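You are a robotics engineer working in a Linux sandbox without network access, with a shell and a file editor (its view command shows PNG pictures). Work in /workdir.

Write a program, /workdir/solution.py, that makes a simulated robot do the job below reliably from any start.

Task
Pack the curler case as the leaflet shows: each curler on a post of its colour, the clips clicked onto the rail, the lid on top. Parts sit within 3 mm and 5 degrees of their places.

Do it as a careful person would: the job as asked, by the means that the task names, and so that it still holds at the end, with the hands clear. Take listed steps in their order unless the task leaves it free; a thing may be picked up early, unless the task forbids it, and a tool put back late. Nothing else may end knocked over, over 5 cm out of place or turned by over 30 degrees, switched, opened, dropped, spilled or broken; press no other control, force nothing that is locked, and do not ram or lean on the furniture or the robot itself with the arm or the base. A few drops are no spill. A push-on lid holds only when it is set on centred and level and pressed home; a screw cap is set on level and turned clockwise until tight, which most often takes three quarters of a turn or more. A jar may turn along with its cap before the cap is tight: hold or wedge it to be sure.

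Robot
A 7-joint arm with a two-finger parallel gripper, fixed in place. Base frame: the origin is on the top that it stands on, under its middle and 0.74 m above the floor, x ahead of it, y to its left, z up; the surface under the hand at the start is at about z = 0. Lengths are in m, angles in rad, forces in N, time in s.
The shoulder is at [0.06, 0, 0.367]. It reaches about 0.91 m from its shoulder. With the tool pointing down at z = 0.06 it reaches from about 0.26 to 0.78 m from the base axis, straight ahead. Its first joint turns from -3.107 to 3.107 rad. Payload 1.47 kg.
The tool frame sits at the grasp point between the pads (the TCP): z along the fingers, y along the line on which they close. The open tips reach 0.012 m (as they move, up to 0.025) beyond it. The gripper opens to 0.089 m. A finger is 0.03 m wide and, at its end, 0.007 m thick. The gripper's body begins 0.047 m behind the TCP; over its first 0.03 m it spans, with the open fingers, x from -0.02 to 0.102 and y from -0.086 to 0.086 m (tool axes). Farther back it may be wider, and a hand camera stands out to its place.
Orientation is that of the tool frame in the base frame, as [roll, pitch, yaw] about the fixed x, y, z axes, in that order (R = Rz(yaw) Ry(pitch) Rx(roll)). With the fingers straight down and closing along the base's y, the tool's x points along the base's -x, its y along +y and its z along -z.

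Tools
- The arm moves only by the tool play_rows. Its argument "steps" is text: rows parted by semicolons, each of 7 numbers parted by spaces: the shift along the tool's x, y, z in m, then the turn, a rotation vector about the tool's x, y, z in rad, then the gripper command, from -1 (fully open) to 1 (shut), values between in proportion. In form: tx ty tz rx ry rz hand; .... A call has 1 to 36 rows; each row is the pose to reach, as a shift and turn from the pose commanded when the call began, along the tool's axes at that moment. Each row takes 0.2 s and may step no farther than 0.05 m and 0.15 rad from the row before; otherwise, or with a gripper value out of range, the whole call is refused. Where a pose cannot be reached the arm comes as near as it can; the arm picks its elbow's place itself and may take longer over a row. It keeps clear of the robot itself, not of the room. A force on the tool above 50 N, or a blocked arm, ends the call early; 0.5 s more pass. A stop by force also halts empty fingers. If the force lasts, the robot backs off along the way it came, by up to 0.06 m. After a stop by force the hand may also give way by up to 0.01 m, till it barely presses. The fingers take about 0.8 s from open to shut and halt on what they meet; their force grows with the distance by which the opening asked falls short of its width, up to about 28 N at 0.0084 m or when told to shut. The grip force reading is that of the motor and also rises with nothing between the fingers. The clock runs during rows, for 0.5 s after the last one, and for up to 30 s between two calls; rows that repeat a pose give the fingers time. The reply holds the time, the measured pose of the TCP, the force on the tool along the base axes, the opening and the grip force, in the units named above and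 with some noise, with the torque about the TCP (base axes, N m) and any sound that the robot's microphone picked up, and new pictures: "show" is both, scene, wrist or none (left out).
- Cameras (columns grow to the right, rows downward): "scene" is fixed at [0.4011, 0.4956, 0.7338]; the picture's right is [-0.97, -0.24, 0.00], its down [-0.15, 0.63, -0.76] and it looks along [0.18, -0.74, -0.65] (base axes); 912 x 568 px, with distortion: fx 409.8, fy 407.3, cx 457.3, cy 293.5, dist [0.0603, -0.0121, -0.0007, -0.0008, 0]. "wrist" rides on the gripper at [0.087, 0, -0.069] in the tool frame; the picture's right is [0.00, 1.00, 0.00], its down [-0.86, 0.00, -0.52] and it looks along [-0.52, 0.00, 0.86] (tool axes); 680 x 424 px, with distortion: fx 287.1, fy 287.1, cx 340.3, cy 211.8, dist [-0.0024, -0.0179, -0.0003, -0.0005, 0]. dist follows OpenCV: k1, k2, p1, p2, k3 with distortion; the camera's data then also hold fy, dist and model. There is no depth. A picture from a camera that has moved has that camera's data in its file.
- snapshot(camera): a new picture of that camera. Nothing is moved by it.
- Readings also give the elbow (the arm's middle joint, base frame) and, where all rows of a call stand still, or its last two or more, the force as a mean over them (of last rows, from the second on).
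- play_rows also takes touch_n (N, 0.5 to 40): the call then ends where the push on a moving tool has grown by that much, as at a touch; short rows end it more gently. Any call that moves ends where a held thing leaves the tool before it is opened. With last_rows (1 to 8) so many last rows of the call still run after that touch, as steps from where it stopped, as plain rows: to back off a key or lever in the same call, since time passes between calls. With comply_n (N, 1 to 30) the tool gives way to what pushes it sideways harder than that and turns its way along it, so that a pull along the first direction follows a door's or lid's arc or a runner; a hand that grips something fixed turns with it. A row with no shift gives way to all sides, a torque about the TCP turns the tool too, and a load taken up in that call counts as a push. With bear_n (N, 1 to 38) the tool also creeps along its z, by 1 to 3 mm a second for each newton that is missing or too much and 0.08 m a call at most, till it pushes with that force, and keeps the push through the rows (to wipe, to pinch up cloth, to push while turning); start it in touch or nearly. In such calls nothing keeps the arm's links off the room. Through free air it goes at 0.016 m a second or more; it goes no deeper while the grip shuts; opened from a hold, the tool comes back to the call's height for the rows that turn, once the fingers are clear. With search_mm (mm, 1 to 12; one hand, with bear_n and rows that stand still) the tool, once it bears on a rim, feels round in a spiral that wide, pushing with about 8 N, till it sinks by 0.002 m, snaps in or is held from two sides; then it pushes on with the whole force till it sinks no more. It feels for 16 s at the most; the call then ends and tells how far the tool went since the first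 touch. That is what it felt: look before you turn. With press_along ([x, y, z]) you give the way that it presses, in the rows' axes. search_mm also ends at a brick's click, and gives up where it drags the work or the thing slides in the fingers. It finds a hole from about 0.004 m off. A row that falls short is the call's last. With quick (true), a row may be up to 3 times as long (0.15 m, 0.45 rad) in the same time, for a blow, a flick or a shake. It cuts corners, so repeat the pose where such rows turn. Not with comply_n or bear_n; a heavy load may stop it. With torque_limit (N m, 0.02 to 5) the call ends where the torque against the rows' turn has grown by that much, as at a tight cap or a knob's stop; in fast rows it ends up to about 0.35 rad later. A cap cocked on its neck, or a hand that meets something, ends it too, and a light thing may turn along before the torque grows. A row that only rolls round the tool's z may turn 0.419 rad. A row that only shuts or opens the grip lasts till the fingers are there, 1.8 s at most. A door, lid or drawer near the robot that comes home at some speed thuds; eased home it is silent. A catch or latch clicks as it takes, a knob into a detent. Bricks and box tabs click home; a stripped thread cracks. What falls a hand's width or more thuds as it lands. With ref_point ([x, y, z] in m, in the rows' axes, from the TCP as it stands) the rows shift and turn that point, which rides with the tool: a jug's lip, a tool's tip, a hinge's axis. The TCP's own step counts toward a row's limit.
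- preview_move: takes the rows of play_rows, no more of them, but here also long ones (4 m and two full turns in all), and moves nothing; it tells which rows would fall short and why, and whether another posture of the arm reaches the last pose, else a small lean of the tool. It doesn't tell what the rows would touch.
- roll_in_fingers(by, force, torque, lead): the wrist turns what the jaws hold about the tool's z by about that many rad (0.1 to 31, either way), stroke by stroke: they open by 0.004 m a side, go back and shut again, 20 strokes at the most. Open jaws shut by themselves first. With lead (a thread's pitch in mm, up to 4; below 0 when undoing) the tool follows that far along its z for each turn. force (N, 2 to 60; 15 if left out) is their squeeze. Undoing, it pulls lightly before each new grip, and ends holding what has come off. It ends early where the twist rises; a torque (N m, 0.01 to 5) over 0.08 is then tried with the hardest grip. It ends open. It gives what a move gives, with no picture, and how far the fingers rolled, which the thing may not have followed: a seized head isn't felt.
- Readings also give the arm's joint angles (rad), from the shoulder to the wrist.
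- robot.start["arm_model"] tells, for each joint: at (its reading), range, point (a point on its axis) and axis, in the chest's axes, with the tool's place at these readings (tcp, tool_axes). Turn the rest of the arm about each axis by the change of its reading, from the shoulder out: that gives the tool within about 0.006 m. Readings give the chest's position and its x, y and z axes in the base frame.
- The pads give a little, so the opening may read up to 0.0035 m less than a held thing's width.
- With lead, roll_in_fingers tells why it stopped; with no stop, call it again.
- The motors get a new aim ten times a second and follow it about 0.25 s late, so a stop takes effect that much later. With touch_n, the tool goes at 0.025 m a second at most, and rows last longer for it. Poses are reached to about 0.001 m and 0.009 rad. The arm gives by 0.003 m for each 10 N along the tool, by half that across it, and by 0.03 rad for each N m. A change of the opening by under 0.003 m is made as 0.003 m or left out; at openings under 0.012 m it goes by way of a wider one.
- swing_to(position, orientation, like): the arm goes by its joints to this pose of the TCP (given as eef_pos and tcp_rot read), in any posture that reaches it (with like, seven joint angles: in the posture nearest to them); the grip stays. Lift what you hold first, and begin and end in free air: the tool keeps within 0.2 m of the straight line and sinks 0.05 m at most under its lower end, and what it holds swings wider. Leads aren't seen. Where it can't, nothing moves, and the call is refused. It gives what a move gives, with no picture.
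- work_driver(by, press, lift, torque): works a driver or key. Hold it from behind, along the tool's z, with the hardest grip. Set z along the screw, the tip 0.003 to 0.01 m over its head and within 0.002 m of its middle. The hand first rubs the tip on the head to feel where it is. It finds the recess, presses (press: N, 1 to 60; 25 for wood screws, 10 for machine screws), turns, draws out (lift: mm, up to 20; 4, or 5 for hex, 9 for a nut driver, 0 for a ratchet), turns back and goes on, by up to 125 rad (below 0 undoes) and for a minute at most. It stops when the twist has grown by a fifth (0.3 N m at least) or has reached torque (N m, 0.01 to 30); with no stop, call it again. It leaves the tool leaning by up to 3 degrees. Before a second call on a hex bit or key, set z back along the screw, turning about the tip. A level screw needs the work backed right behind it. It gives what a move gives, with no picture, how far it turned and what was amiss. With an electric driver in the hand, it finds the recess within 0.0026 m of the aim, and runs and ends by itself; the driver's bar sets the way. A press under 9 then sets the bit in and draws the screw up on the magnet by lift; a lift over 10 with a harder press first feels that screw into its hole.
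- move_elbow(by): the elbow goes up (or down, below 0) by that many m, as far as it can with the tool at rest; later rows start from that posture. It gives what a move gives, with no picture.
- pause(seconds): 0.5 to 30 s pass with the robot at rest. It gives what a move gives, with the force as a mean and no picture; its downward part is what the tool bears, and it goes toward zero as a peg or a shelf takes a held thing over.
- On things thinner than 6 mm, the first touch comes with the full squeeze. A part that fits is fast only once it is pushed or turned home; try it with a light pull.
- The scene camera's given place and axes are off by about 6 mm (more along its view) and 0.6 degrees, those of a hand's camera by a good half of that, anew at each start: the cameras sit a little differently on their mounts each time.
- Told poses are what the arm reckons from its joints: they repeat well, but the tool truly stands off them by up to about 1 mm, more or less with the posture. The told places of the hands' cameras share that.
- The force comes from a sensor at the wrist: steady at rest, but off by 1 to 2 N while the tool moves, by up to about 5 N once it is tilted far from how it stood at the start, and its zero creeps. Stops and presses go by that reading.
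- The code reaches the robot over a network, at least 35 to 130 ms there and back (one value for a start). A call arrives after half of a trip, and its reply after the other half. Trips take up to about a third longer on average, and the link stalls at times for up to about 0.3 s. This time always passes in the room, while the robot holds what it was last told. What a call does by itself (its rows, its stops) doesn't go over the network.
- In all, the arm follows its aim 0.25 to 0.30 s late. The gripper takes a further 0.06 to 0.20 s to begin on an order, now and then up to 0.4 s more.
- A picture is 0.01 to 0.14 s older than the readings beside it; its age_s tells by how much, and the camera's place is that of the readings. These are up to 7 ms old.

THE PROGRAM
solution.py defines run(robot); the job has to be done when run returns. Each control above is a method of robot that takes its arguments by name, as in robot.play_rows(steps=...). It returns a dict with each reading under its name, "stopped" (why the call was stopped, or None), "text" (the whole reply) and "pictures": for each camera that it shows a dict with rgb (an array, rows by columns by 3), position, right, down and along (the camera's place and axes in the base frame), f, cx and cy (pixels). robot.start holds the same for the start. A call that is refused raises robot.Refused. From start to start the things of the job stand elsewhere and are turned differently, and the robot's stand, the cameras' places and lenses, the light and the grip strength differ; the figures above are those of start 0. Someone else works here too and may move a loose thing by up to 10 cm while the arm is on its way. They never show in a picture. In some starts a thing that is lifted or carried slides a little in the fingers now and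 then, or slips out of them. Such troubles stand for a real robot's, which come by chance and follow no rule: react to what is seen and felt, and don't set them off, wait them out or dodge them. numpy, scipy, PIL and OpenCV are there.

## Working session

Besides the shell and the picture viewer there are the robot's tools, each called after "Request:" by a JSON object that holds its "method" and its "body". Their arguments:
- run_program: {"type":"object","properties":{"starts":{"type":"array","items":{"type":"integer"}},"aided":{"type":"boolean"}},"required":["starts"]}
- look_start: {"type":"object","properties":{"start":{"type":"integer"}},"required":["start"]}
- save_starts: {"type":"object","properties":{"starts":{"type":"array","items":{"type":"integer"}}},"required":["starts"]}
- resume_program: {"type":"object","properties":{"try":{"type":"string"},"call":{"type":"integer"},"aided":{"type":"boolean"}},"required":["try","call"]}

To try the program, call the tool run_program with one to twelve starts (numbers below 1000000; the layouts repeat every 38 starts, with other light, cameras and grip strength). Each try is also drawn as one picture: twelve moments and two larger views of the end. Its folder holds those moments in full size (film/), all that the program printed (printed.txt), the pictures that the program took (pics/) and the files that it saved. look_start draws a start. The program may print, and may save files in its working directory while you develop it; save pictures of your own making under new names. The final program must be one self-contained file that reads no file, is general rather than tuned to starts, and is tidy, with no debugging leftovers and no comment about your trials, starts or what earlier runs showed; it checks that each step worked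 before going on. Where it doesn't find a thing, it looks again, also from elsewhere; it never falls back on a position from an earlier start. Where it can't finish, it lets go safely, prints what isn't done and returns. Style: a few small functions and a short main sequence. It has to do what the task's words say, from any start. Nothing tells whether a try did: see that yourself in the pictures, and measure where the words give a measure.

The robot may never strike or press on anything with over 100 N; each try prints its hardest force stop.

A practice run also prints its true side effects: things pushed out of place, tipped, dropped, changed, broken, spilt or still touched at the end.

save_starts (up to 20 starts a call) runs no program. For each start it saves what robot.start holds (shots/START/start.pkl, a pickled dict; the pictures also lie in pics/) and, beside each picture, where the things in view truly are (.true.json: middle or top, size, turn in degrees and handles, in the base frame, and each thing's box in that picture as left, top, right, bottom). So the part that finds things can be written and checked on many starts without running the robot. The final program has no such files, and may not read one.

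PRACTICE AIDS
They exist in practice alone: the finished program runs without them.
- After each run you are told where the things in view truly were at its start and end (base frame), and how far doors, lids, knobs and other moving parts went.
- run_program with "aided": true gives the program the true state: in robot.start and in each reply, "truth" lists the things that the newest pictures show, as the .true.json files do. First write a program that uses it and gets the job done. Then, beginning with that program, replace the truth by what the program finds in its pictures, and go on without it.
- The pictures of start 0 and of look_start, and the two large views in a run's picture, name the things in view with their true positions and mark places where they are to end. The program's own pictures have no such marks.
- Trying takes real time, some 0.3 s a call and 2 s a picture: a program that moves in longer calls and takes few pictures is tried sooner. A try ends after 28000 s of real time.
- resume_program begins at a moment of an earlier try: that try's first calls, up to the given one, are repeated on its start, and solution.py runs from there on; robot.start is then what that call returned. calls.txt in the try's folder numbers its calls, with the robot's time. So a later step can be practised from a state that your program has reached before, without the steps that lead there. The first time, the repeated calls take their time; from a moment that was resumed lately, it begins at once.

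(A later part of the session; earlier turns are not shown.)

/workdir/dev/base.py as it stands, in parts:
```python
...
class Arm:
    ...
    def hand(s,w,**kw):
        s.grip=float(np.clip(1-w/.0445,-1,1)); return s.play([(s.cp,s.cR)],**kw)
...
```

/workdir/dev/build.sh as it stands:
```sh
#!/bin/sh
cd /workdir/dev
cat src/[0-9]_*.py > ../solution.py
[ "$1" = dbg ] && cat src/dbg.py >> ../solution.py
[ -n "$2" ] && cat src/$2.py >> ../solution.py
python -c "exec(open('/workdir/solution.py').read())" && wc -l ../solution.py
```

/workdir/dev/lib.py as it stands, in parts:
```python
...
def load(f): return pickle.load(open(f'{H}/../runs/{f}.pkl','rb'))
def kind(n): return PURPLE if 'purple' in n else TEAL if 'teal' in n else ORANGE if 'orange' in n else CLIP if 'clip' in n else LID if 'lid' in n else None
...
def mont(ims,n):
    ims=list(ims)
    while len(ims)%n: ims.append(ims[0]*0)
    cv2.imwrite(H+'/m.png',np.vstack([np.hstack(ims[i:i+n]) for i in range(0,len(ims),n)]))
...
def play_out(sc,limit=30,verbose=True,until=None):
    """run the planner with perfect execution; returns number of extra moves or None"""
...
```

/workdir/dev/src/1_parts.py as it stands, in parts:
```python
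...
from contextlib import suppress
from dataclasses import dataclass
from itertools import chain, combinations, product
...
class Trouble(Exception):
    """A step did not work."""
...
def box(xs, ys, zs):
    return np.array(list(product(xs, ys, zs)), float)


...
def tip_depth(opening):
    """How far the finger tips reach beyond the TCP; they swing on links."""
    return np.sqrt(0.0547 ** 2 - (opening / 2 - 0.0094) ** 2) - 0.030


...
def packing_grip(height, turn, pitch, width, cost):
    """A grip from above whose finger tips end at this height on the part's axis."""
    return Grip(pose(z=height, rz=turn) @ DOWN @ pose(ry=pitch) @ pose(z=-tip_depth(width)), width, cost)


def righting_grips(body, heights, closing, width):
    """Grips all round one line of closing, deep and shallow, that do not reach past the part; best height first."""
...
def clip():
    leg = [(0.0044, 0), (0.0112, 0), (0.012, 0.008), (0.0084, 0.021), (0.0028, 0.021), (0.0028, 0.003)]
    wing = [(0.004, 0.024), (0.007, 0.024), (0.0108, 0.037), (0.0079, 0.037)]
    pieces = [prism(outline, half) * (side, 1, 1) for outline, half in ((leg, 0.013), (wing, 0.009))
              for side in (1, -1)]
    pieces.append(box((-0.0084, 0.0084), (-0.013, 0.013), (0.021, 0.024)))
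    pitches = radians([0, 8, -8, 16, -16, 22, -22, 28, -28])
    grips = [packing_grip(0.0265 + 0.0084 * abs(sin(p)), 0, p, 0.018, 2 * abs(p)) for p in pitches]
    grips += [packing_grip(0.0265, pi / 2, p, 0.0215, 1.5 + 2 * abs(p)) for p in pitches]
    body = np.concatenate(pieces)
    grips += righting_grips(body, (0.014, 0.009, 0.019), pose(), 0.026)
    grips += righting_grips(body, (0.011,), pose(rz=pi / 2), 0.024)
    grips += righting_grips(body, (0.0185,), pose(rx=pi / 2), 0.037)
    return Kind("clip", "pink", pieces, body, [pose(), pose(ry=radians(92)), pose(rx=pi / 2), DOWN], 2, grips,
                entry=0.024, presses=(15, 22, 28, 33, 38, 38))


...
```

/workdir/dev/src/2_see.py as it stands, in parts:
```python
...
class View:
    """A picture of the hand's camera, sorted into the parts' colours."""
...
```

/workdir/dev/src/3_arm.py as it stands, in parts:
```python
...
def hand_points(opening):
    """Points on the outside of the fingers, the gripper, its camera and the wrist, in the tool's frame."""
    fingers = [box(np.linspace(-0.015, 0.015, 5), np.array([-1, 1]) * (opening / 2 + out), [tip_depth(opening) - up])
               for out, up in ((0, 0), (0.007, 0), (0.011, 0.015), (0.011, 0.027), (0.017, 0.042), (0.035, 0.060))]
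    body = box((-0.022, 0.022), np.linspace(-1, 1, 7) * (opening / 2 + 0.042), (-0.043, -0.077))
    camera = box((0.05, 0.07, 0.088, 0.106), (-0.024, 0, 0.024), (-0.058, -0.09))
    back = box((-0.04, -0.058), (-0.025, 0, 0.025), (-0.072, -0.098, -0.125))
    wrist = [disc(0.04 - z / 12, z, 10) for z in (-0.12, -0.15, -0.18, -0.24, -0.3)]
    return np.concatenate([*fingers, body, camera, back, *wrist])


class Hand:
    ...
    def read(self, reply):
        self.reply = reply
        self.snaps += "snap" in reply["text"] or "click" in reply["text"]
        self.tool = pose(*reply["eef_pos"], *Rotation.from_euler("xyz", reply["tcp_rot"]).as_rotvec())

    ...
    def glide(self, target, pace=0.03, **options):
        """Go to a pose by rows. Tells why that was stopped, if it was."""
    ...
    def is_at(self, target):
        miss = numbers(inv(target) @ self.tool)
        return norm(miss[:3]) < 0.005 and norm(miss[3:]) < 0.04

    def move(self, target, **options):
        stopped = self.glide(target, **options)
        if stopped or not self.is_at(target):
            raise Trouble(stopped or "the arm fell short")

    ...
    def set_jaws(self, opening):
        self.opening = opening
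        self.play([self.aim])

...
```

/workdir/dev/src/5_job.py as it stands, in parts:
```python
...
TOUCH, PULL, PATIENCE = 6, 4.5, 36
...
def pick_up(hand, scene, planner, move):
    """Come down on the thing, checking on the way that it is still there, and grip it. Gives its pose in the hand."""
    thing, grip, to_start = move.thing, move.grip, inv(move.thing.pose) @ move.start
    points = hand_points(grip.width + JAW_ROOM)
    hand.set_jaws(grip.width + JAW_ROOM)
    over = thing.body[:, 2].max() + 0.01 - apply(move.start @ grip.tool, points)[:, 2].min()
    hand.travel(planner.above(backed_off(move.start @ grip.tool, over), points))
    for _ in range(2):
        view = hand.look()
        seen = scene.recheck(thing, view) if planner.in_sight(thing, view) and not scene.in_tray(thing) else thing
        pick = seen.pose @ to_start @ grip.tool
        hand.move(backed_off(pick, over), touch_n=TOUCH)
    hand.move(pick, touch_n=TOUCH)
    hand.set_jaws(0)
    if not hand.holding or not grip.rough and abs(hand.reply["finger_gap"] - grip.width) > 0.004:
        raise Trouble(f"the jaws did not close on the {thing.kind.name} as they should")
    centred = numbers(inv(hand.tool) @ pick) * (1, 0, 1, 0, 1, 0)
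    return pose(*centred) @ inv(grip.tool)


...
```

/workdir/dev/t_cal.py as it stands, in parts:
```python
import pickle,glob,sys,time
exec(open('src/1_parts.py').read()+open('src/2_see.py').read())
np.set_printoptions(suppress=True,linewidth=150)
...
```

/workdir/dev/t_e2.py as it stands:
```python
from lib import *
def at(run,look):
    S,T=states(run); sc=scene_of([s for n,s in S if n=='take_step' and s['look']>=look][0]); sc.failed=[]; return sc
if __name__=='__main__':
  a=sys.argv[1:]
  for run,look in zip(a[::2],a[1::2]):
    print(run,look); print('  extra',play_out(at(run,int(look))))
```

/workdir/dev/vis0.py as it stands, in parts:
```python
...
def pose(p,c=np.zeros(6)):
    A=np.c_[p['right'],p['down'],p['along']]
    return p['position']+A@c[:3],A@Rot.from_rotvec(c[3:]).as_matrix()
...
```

```bash
cd /workdir/dev; ls ../runs/007_start2 | head -50 | tr '\n' ' '; cat > t_f.py <<'E'
from lib import *
import glob
fs=sorted(glob.glob('../runs/007_start2/*.pkl'))
for f in fs:
    d=pickle.load(open(f,'rb'))
    print(os.path.basename(f),list(d.keys()) if f==fs[0] else '',d.get('gap'),end=' | ')
E
python t_f.py
```

```text
calls.txt cl0.pkl cl1.pkl cl2.pkl cl3.pkl co0.pkl co1.pkl co2.pkl co3.pkl cu0.pkl cu1.pkl cu2.pkl cu3.pkl film.png l1.pkl l2.pkl l3.pkl l4.pkl l5.pkl l6.pkl l7.pkl l8.pkl l9.pkl le.pkl ll.pkl lo.pkl lu.pkl o1.pkl o2.pkl o3.pkl o4.pkl o5.pkl o6.pkl o7.pkl o8.pkl o9.pkl printed.txt solution.py u1.pkl u2.pkl u3.pkl u4.pkl u5.pkl u6.pkl u7.pkl u8.pkl u9.pkl cl0.pkl ['pic', 'p', 'R', 'truth', 'gap'] 0.0288 | cl1.pkl  0.0304 | cl2.pkl  0.0304 | cl3.pkl  0.0304 | co0.pkl  0.018 | co1.pkl  0.018 | co2.pkl  0.018 | co3.pkl  0.018 | cu0.pkl  0.018 | cu1.pkl  0.018 | cu2.pkl  0.018 | cu3.pkl  0.018 | l1.pkl  0.0528 | l2.pkl  0.0524 | l3.pkl  0.0524 |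 l4.pkl  0.0464 | l5.pkl  0.0464 | l6.pkl  0.0464 | l7.pkl  0.0405 | l8.pkl  0.0407 | l9.pkl  0.0407 | le.pkl  0.0396 | ll.pkl  0.0405 | lo.pkl  0.0141 | lu.pkl  0.0141 | o1.pkl  0.0376 | o2.pkl  0.0376 | o3.pkl  0.0376 | o4.pkl  0.0317 | o5.pkl  0.0317 | o6.pkl  0.0317 | o7.pkl  0.0255 | o8.pkl  0.0255 | o9.pkl  0.026 | u1.pkl  0.0376 | u2.pkl  0.0376 | u3.pkl  0.0376 | u4.pkl  0.0317 | u5.pkl  0.0317 | u6.pkl  0.0317 | u7.pkl  0.0255 | u8.pkl  0.0255 | u9.pkl  0.026 | 
```

```bash
cd /workdir/dev; cat > t_f.py <<'E'
from lib import *
ims=[]
for n in ('cl0','l7','l4'):
    d=pickle.load(open(f'../runs/007_start2/{n}.pkl','rb')); p=d['pic']; v=View(p,np.eye(4)); g=d['gap']
    T=np.eye(4); T[:3,:3]=d['R']; T[:3,3]=d['p']
    im=cv2.undistort(np.ascontiguousarray(p["rgb"]), v.K, np.array(p['dist']))[...,::-1].astype(np.float32)
    im=(255*(im/255)**.45).astype(np.uint8)
    # rectify on plane x=+0.015: columns y -55..55 mm, rows z 35..-40 mm; 6 px/mm
    s=1/5000
    M=T@np.array([[0,0,.015],[s,0,-.06],[0,-s,.035],[0,0,1]])
    w=cv2.warpPerspective(im,v.matrix@M,(600,380),flags=cv2.INTER_CUBIC|cv2.WARP_INVERSE_MAP)
    for sd in (1,-1):
        pts=[(0,0),(0.007, 0), (0.011, 0.015), (0.011, 0.027), (0.017, 0.042), (0.035, 0.060)]
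        uv=np.array([((sd*(g/2+o)+.06)/s,(.035-(tip_depth(g)-u))/s) for o,u in pts]).astype(np.int32)
        for q in uv: cv2.circle(w,tuple(q),2,(0,0,255),-1)
    ims.append(cv2.resize(w,None,fx=1.4,fy=1.4))
mont(ims[:2],1)
E
python t_f.py
```

```text
(no output)
```

View /workdir/dev/m.png

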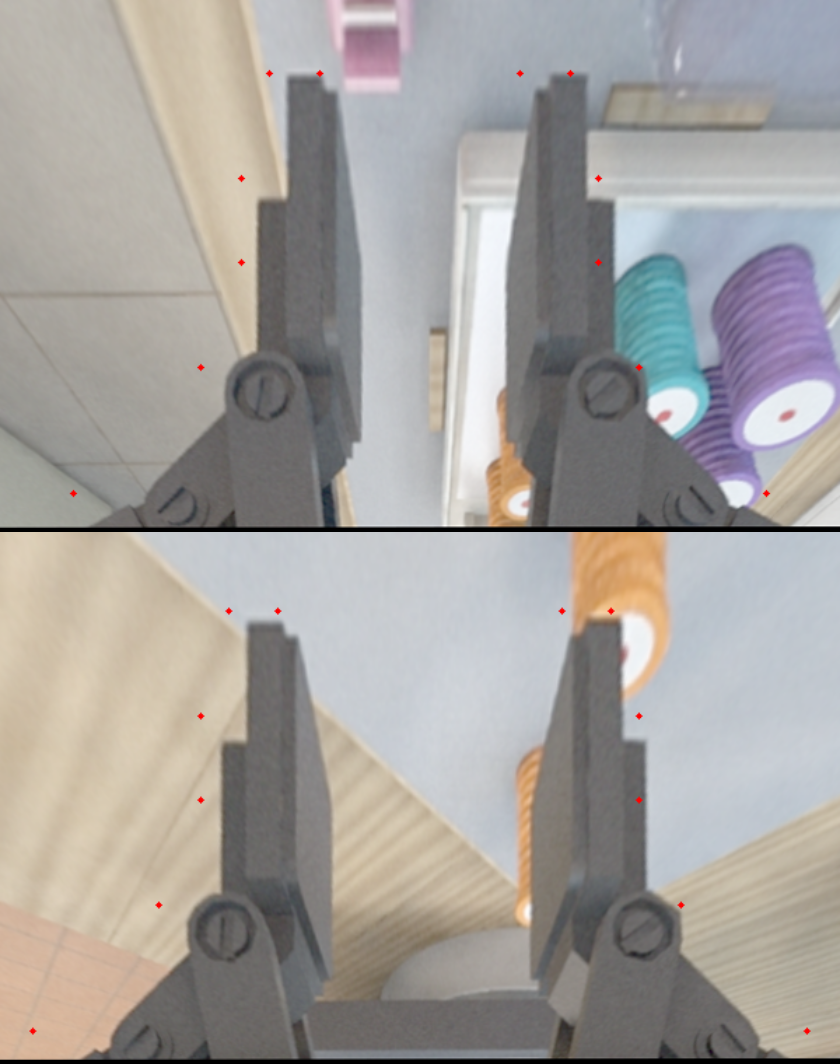

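```bash
cd /workdir/dev; cat > t_f.py <<'E'
from lib import *
ims=[]
def rect(p,T,g):
    v=View(p,np.eye(4))
    im=cv2.undistort(np.ascontiguousarray(p["rgb"]), v.K, np.array(p['dist']))[...,::-1].astype(np.float32)
    im=(255*(im/255)**.45).astype(np.uint8)
    s=1/8000
    out=[]
    for sd in (-1,1):
        M=T@np.array([[0,0,.015],[s,0,sd*(g/2+.005)-.02],[0,-s,tip_depth(g)+.005],[0,0,1]])
        w=cv2.warpPerspective(im,v.matrix@M,(320,440),flags=cv2.INTER_CUBIC|cv2.WARP_INVERSE_MAP)
        for k in range(0,320,40): w[:6,k]=(0,0,255)
        for k in range(0,440,40): w[k,:6]=(0,0,255)
        out.append(w)
    return out
for n in ('cl0','l1'):
    d=pickle.load(open(f'../runs/007_start2/{n}.pkl','rb'))
    T=np.eye(4); T[:3,:3]=d['R']; T[:3,3]=d['p']
    ims+=rect(d['pic'],T,d['gap'])
d=pickle.load(open('../shots/2/start.pkl','rb'))
T=pose(*d['eef_pos'],*Rotation.from_euler('xyz',d['tcp_rot']).as_rotvec())
ims+=rect(d['pictures']['wrist'],T,d['finger_gap'])
d=pickle.load(open(f'../runs/007_start2/lo.pkl','rb')); T=np.eye(4); T[:3,:3]=d['R']; T[:3,3]=d['p']; ims+=rect(d['pic'],T,d['gap'])
mont(ims,4)
E
python t_f.py
```

```text
(no output)
```

View /workdir/dev/m.png

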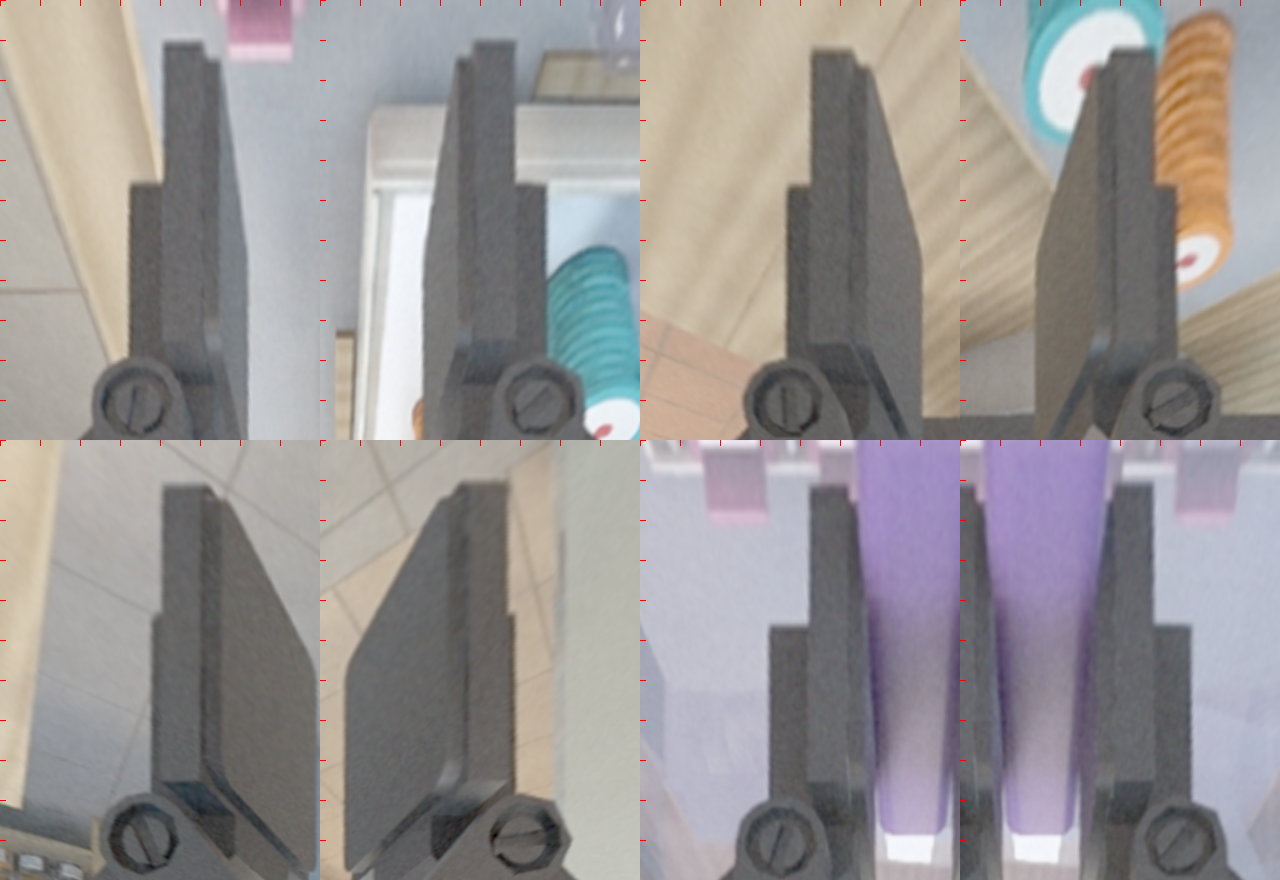

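```bash
cd /workdir/dev; cp -r src src_017; python t_e2.py 016_start21 34 >/dev/null; cat > t_n.py <<'E'
from lib import *
from t_e2 import at
print(play_out(at('016_start21',34),verbose=2))
E
python t_n.py > old_plan.txt
python - <<'E'
p='src/3_arm.py'; s=open(p).read()
a=s.index('    fingers = [box(np.linspace(-0.015'); b=s.index('    body = box((-0.022')
s=s[:a]+'''    whole, edges, rib = np.linspace(-0.015, 0.015, 5), (-0.015, 0.015), (-0.007, 0, 0.007)
    finger = np.r_[box(whole, (0, 0.007), [0]), box(edges, (0, 0.007), (0.008, 0.016, 0.024, 0.032)),
                   box(rib, [0.014], (0.013, 0.022, 0.031)), box(whole, [0.017], [0.042]), box(whole, [0.035], [0.06])]
    fingers = [(finger + (0, opening / 2, -tip_depth(opening))) * (1, side, -1) for side in (1, -1)]
'''+s[b:]
open(p,'w').write(s)
p='src/1_parts.py'; s=open(p).read()
s=s.replace('''    body = np.concatenate(pieces)
    grips += righting_grips(body, (0.014''','''    grips += [replace(packing_grip(0.0315, 0, p, 0.018, 4), packs=False) for p in pitches[:3]]
    body = np.concatenate(pieces)
    grips += righting_grips(body, (0.014''').replace('from dataclasses import dataclass','from dataclasses import dataclass, replace')
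open(p,'w').write(s)
p='src/5_job.py'; s=open(p).read()
s=s.replace('''    hand.move(pick, touch_n=TOUCH)
    hand.set_jaws(0)
''','''    hand.glide(pick, touch_n=TOUCH)
    if not hand.is_at(pick):
        raise Trouble(f"the fingers do not get down to the {thing.kind.name}")
    hand.set_jaws(0)
''')
open(p,'w').write(s)
E
python t_n.py > new_plan.txt; cat old_plan.txt; echo; cat new_plan.txt
grep -n 'take_step\|MOVE' ../runs/017_start25/log.txt | tail -12 | head -3; grep -n '  look' ../runs/017_start25/log.txt | awk -F: '$1<421' | tail -1;  grep -n '  look' ../runs/017_start26/log.txt | awk -F: '$1<416' | tail -1
```

```text
  1s cost 0.56 w 37 purple at [385. -34.  46.] | [387. -34.  72.] hd -4 p -6 r 0 -> [ 491. -253.  106.] hd 0 p -6 r 0 UP
  0s cost 0.90 w 37 purple at [339. 114.  46.] | [341. 115.  72.] hd 34 p -6 r 0 -> [ 455. -219.  106.] hd -45 p -6 r 0 UP
  0s cost 1.13 w 37 purple at [286. -37.  46.] | [290. -39.  72.] hd -27 p -12 r 0 -> [ 421. -186.  106.] hd -45 p -12 r 0 UP
  1s cost 0.44 w 31 teal c at [435.  17.  46.] | [435.  17.  73.] hd -5 p 0 r 0 -> [ 524. -218.  107.] hd 30 p 0 r 0 UP
  0s cost 1.32 w 31 teal c at [334. -85.  46.] | [336. -86.  73.] hd -21 p -6 r 0 -> [ 490. -180.  107.] hd 45 p -6 r 0 UP
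  0s cost 1.53 w 31 teal c at [288.  62.  46.] | [293.  65.  73.] hd 33 p -12 r 0 -> [ 457. -143.  107.] hd 45 p -12 r 0 UP
  1s cost 0.59 w 25 orange at [387.  66.  46.] | [390.  66.  73.] hd 10 p -6 r 0 -> [ 559. -184.  107.] hd 30 p -6 r 0 UP
  0s cost 0.82 w 25 orange at [337.  15.  46.] | [339.  15.  73.] hd 2 p -6 r 0 -> [ 523. -148.  107.] hd 45 p -6 r 0 UP
  0s cost 1.76 w 25 orange at [238.  11.  46.] | [245.  11.  72.] hd 3 p -18 r 0 -> [ 491. -109.  106.] hd 45 p -18 r 0 UP
  0s cost 0.48 w 18 clip at [ 696. -230.   31.] | [ 696. -230.   64.] hd -46 p 0 r 0 -> [ 384. -153.  107.] hd -45 p 0 r 0 UP
  0s cost 1.07 w 18 clip at [ 655. -189.   31.] | [ 655. -189.   64.] hd -46 p 0 r 0 -> [ 408. -129.  107.] hd -45 p 0 r 0 UP
  0s cost 1.73 w 18 clip at [ 738. -271.   31.] | [ 735. -268.   65.] hd -46 p 8 r 0 -> [ 430. -103.  108.] hd -45 p 8 r 0 UP
  0s cost 2.21 w 18 clip at [ 779. -312.   31.] | [ 772. -305.   65.] hd 134 p -22 r 0 -> [463. -88. 109.] hd -45 p -22 r 0 UP
  0s cost 0.07 w 14 lid at [ 614. -375.   99.] | [ 614. -375.  117.] hd -45 p 0 r 0 -> [ 474. -171.  151.] hd -45 p 0 r 0 UP
0

  1s cost 0.56 w 37 purple at [385. -34.  46.] | [387. -34.  72.] hd 11 p -6 r 0 -> [ 491. -253.  106.] hd 0 p -6 r 0 UP
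  0s cost 0.93 w 37 purple at [339. 114.  46.] | [341. 115.  72.] hd 34 p -6 r 0 -> [ 452. -215.  106.] hd 105 p -6 r 0 UP
  0s cost 1.27 w 37 purple at [286. -37.  46.] | [290. -39.  72.] hd -27 p -12 r 0 -> [ 420. -187.  106.] hd -60 p -12 r 0 UP
  0s cost 0.43 w 31 teal c at [435.  17.  46.] | [435.  17.  73.] hd -5 p 0 r 0 -> [ 524. -218.  107.] hd 15 p 0 r 0 UP
  0s cost 1.23 w 31 teal c at [334. -85.  46.] | [336. -85.  73.] hd -6 p -6 r 0 -> [ 491. -182.  107.] hd 0 p -6 r 0 UP
  0s cost 1.57 w 31 teal c at [288.  62.  46.] | [293.  65.  73.] hd 33 p -12 r 0 -> [ 454. -142.  107.] hd 75 p -12 r 0 UP
  0s cost 0.59 w 25 orange at [387.  66.  46.] | [390.  66.  73.] hd 10 p -6 r 0 -> [ 559. -184.  107.] hd 30 p -6 r 0 UP
  0s cost 0.91 w 25 orange at [337.  15.  46.] | [339.  15.  73.] hd 2 p -6 r 0 -> [ 523. -149.  107.] hd 15 p -6 r 0 UP
  0s cost 1.87 w 25 orange at [238.  11.  46.] | [245.  11.  72.] hd 3 p -18 r 0 -> [ 489. -108.  106.] hd 60 p -18 r 0 UP
  0s cost 0.48 w 18 clip at [ 655. -189.   31.] | [ 655. -189.   64.] hd -46 p 0 r 0 -> [ 384. -153.  107.] hd -45 p 0 r 0 UP
  0s cost 1.07 w 18 clip at [ 696. -230.   31.] | [ 696. -230.   64.] hd -46 p 0 r 0 -> [ 408. -129.  107.] hd -45 p 0 r 0 UP
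  0s cost 1.74 w 18 clip at [ 738. -271.   31.] | [ 735. -268.   65.] hd -46 p 8 r 0 -> [ 430. -103.  108.] hd -45 p 8 r 0 UP
  0s cost 2.41 w 18 clip at [ 779. -312.   31.] | [ 772. -305.   65.] hd 134 p -22 r 0 -> [463. -88. 109.] hd -45 p -22 r 0 UP
  0s cost 0.07 w 14 lid at [ 614. -375.   99.] | [ 614. -375.  117.] hd -45 p 0 r 0 -> [ 474. -171.  151.] hd -45 p 0 r 0 UP
0
306:MOVE 0s #7 cost 0.83 w 25 orange [335.5  15.   45.2] tilt 0.0 yaw 124.9  ERR [-0.5  0.   0.2] true tilt 0 yaw 135.0 
331:MOVE 0s #8 cost 1.78 w 25 orange [236.5  12.3  45.2] tilt 0.0 yaw 90.0  ERR [-0.5  0.3  0.2] true tilt 0 yaw 135.0 
356:MOVE 1s #9 cost 0.48 w 18 clip   [ 696.  -228.2   30.7] tilt 0.0 yaw -43.9  ERR [-0.   0.8 -0.3] true tilt 0 yaw 135.0 
413:  look 84
408:  look 81
```

```bash
cd /workdir/dev; grep -n '  look' ../runs/017_start24/log.txt | awk -F: '$1<510' | tail -1; timeout 560 python t_e2.py 017_start25 84 017_start26 81 017_start23 45 012_start10 47 016_start20 202 016_start21 137
```

```text
494:  look 96
017_start25 84
  7s cost 2.26 w 37 purple at [ 417. -181.   79.] | [ 417. -181.  106.] hd 90 p 0 r 0 -> [389. -14.  72.] hd 90 p 0 r 0 UP
  1s cost 6.08 w 18 clip at [ 422. -143.   65.] | [ 425. -143.  102.] hd -4 p -8 r 0 -> [322. -84.  68.] hd -0 p -8 r 0 UP
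  extra 2
017_start26 81
  9s cost 2.06 w 31 teal c at [ 487. -181.   80.] | [ 487. -181.  107.] hd 0 p 0 r 0 -> [ 661. -250.   73.] hd 30 p 0 r 0 UP
  8s cost 1.95 w 31 teal c at [ 452. -145.   80.] | [ 452. -145.  107.] hd -90 p 0 r 0 -> [388. -14.  73.] hd -90 p 0 r 0 UP
  6s cost 2.19 w 37 purple at [ 452. -216.   80.] | [ 453. -218.  107.] hd -75 p -6 r 0 -> [323. -54.  73.] hd -30 p -6 r 0 UP
  1s cost 7.14 w 18 clip at [ 456. -176.   65.] | [ 453. -177.  103.] hd -161 p -8 r 0 -> [349.  27.  69.] hd -22 p -8 r 0 UP
  extra 4
017_start23 45
  0s cost 5.92 w 37 purple at [ 487. -218.   80.] | [ 488. -216.   94.] hd -136 p 3 r 1 -> [ 627. -132.   51.] hd -90 p 60 r 0 UP
  extra 1
012_start10 47
  3s cost 2.39 w 37 purple at [ 463. -185.   93.] | [ 485. -177.  106.] hd -158 p 62 r 1 -> [387. -14.  71.] hd -149 p 0 r 0 UP
  14s cost 6.61 w 66 teal c at [464. -17.  26.] | [465. -13.  42.] hd -105 p 15 r 0 -> [406.   0.  42.] hd 113 p 15 r 0 LAY
  1s cost 4.18 w 31 teal c at [405.   4.  26.] | [415.   9.  43.] hd 23 p -45 r 0 -> [472.  29.  56.] hd -104 p 45 r 0 UP
  extra 3
016_start20 202
  1s cost 10.33 w 42 clip at [493. -94.  58.] | [494. -93.  78.] hd 120 p -0 r 0 -> [ 653. -204.   44.] hd 75 p -0 r 0 LAY ROUGH
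  21s cost 6.78 w 25 orange at [402. -15.  24.] | [401. -14.  45.] hd -38 p -15 r 0 -> [332.  44.  45.] hd -67 p -15 r 0 LAY
  1s cost 4.04 w 25 orange at [333.  43.  24.] | [328.  55.  43.] hd 113 p -45 r 0 -> [394.   4.  58.] hd -105 p 45 r 0 UP
  1s cost 5.41 w 26 clip at [ 651. -204.   24.] | [ 646. -194.   44.] hd 119 p -32 r 0 -> [ 666. -198.   42.] hd -90 p 60 r 0 UP
  extra 4
016_start21 137
  8s cost 2.09 w 31 teal c at [ 453. -147.   80.] | [ 454. -145.  107.] hd 75 p -6 r 0 -> [339. -68.  73.] hd 15 p -6 r 0 UP
  9s cost 1.69 w 25 orange at [ 485. -114.   80.] | [ 485. -112.  107.] hd 105 p -6 r 0 -> [359. -17.  73.] hd 45 p -6 r 0 UP
  6s cost 2.38 w 31 teal c at [ 488. -182.   80.] | [ 488. -182.  107.] hd 15 p 0 r 0 -> [ 665. -220.   73.] hd 15 p 0 r 0 UP
  5s cost 2.17 w 25 orange at [ 521. -150.   80.] | [ 521. -150.  107.] hd 90 p 0 r 0 -> [ 640. -160.   73.] hd 75 p 0 r 0 UP
  0s cost 10.31 w 42 clip at [ 485. -146.   60.] | [ 485. -146.   74.] hd -135 p 0 r 0 -> [498. -19.  40.] hd -90 p 0 r 0 LAY ROUGH
  1s cost 6.34 w 26 clip at [280.  -5.  24.] | [288.   6.  44.] hd 54 p -32 r 0 -> [432.  39.  43.] hd -112 p 60 r 0 UP
  13s cost 8.40 w 37 clip at [499. -19.  26.] | [499. -19.  47.] hd -136 p -0 r 0 -> [513. -33.  47.] hd -157 p -0 r 0 LAY
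  1s cost 5.09 w 24 clip at [513. -33.  26.] | [508. -22.  45.] hd -67 p 45 r -0 -> [403.  -2.  43.] hd 45 p -45 r 0 UP
  extra 8
```

```bash
cd /workdir/dev; ./build.sh dbg
```

```text
1208 ../solution.py
```

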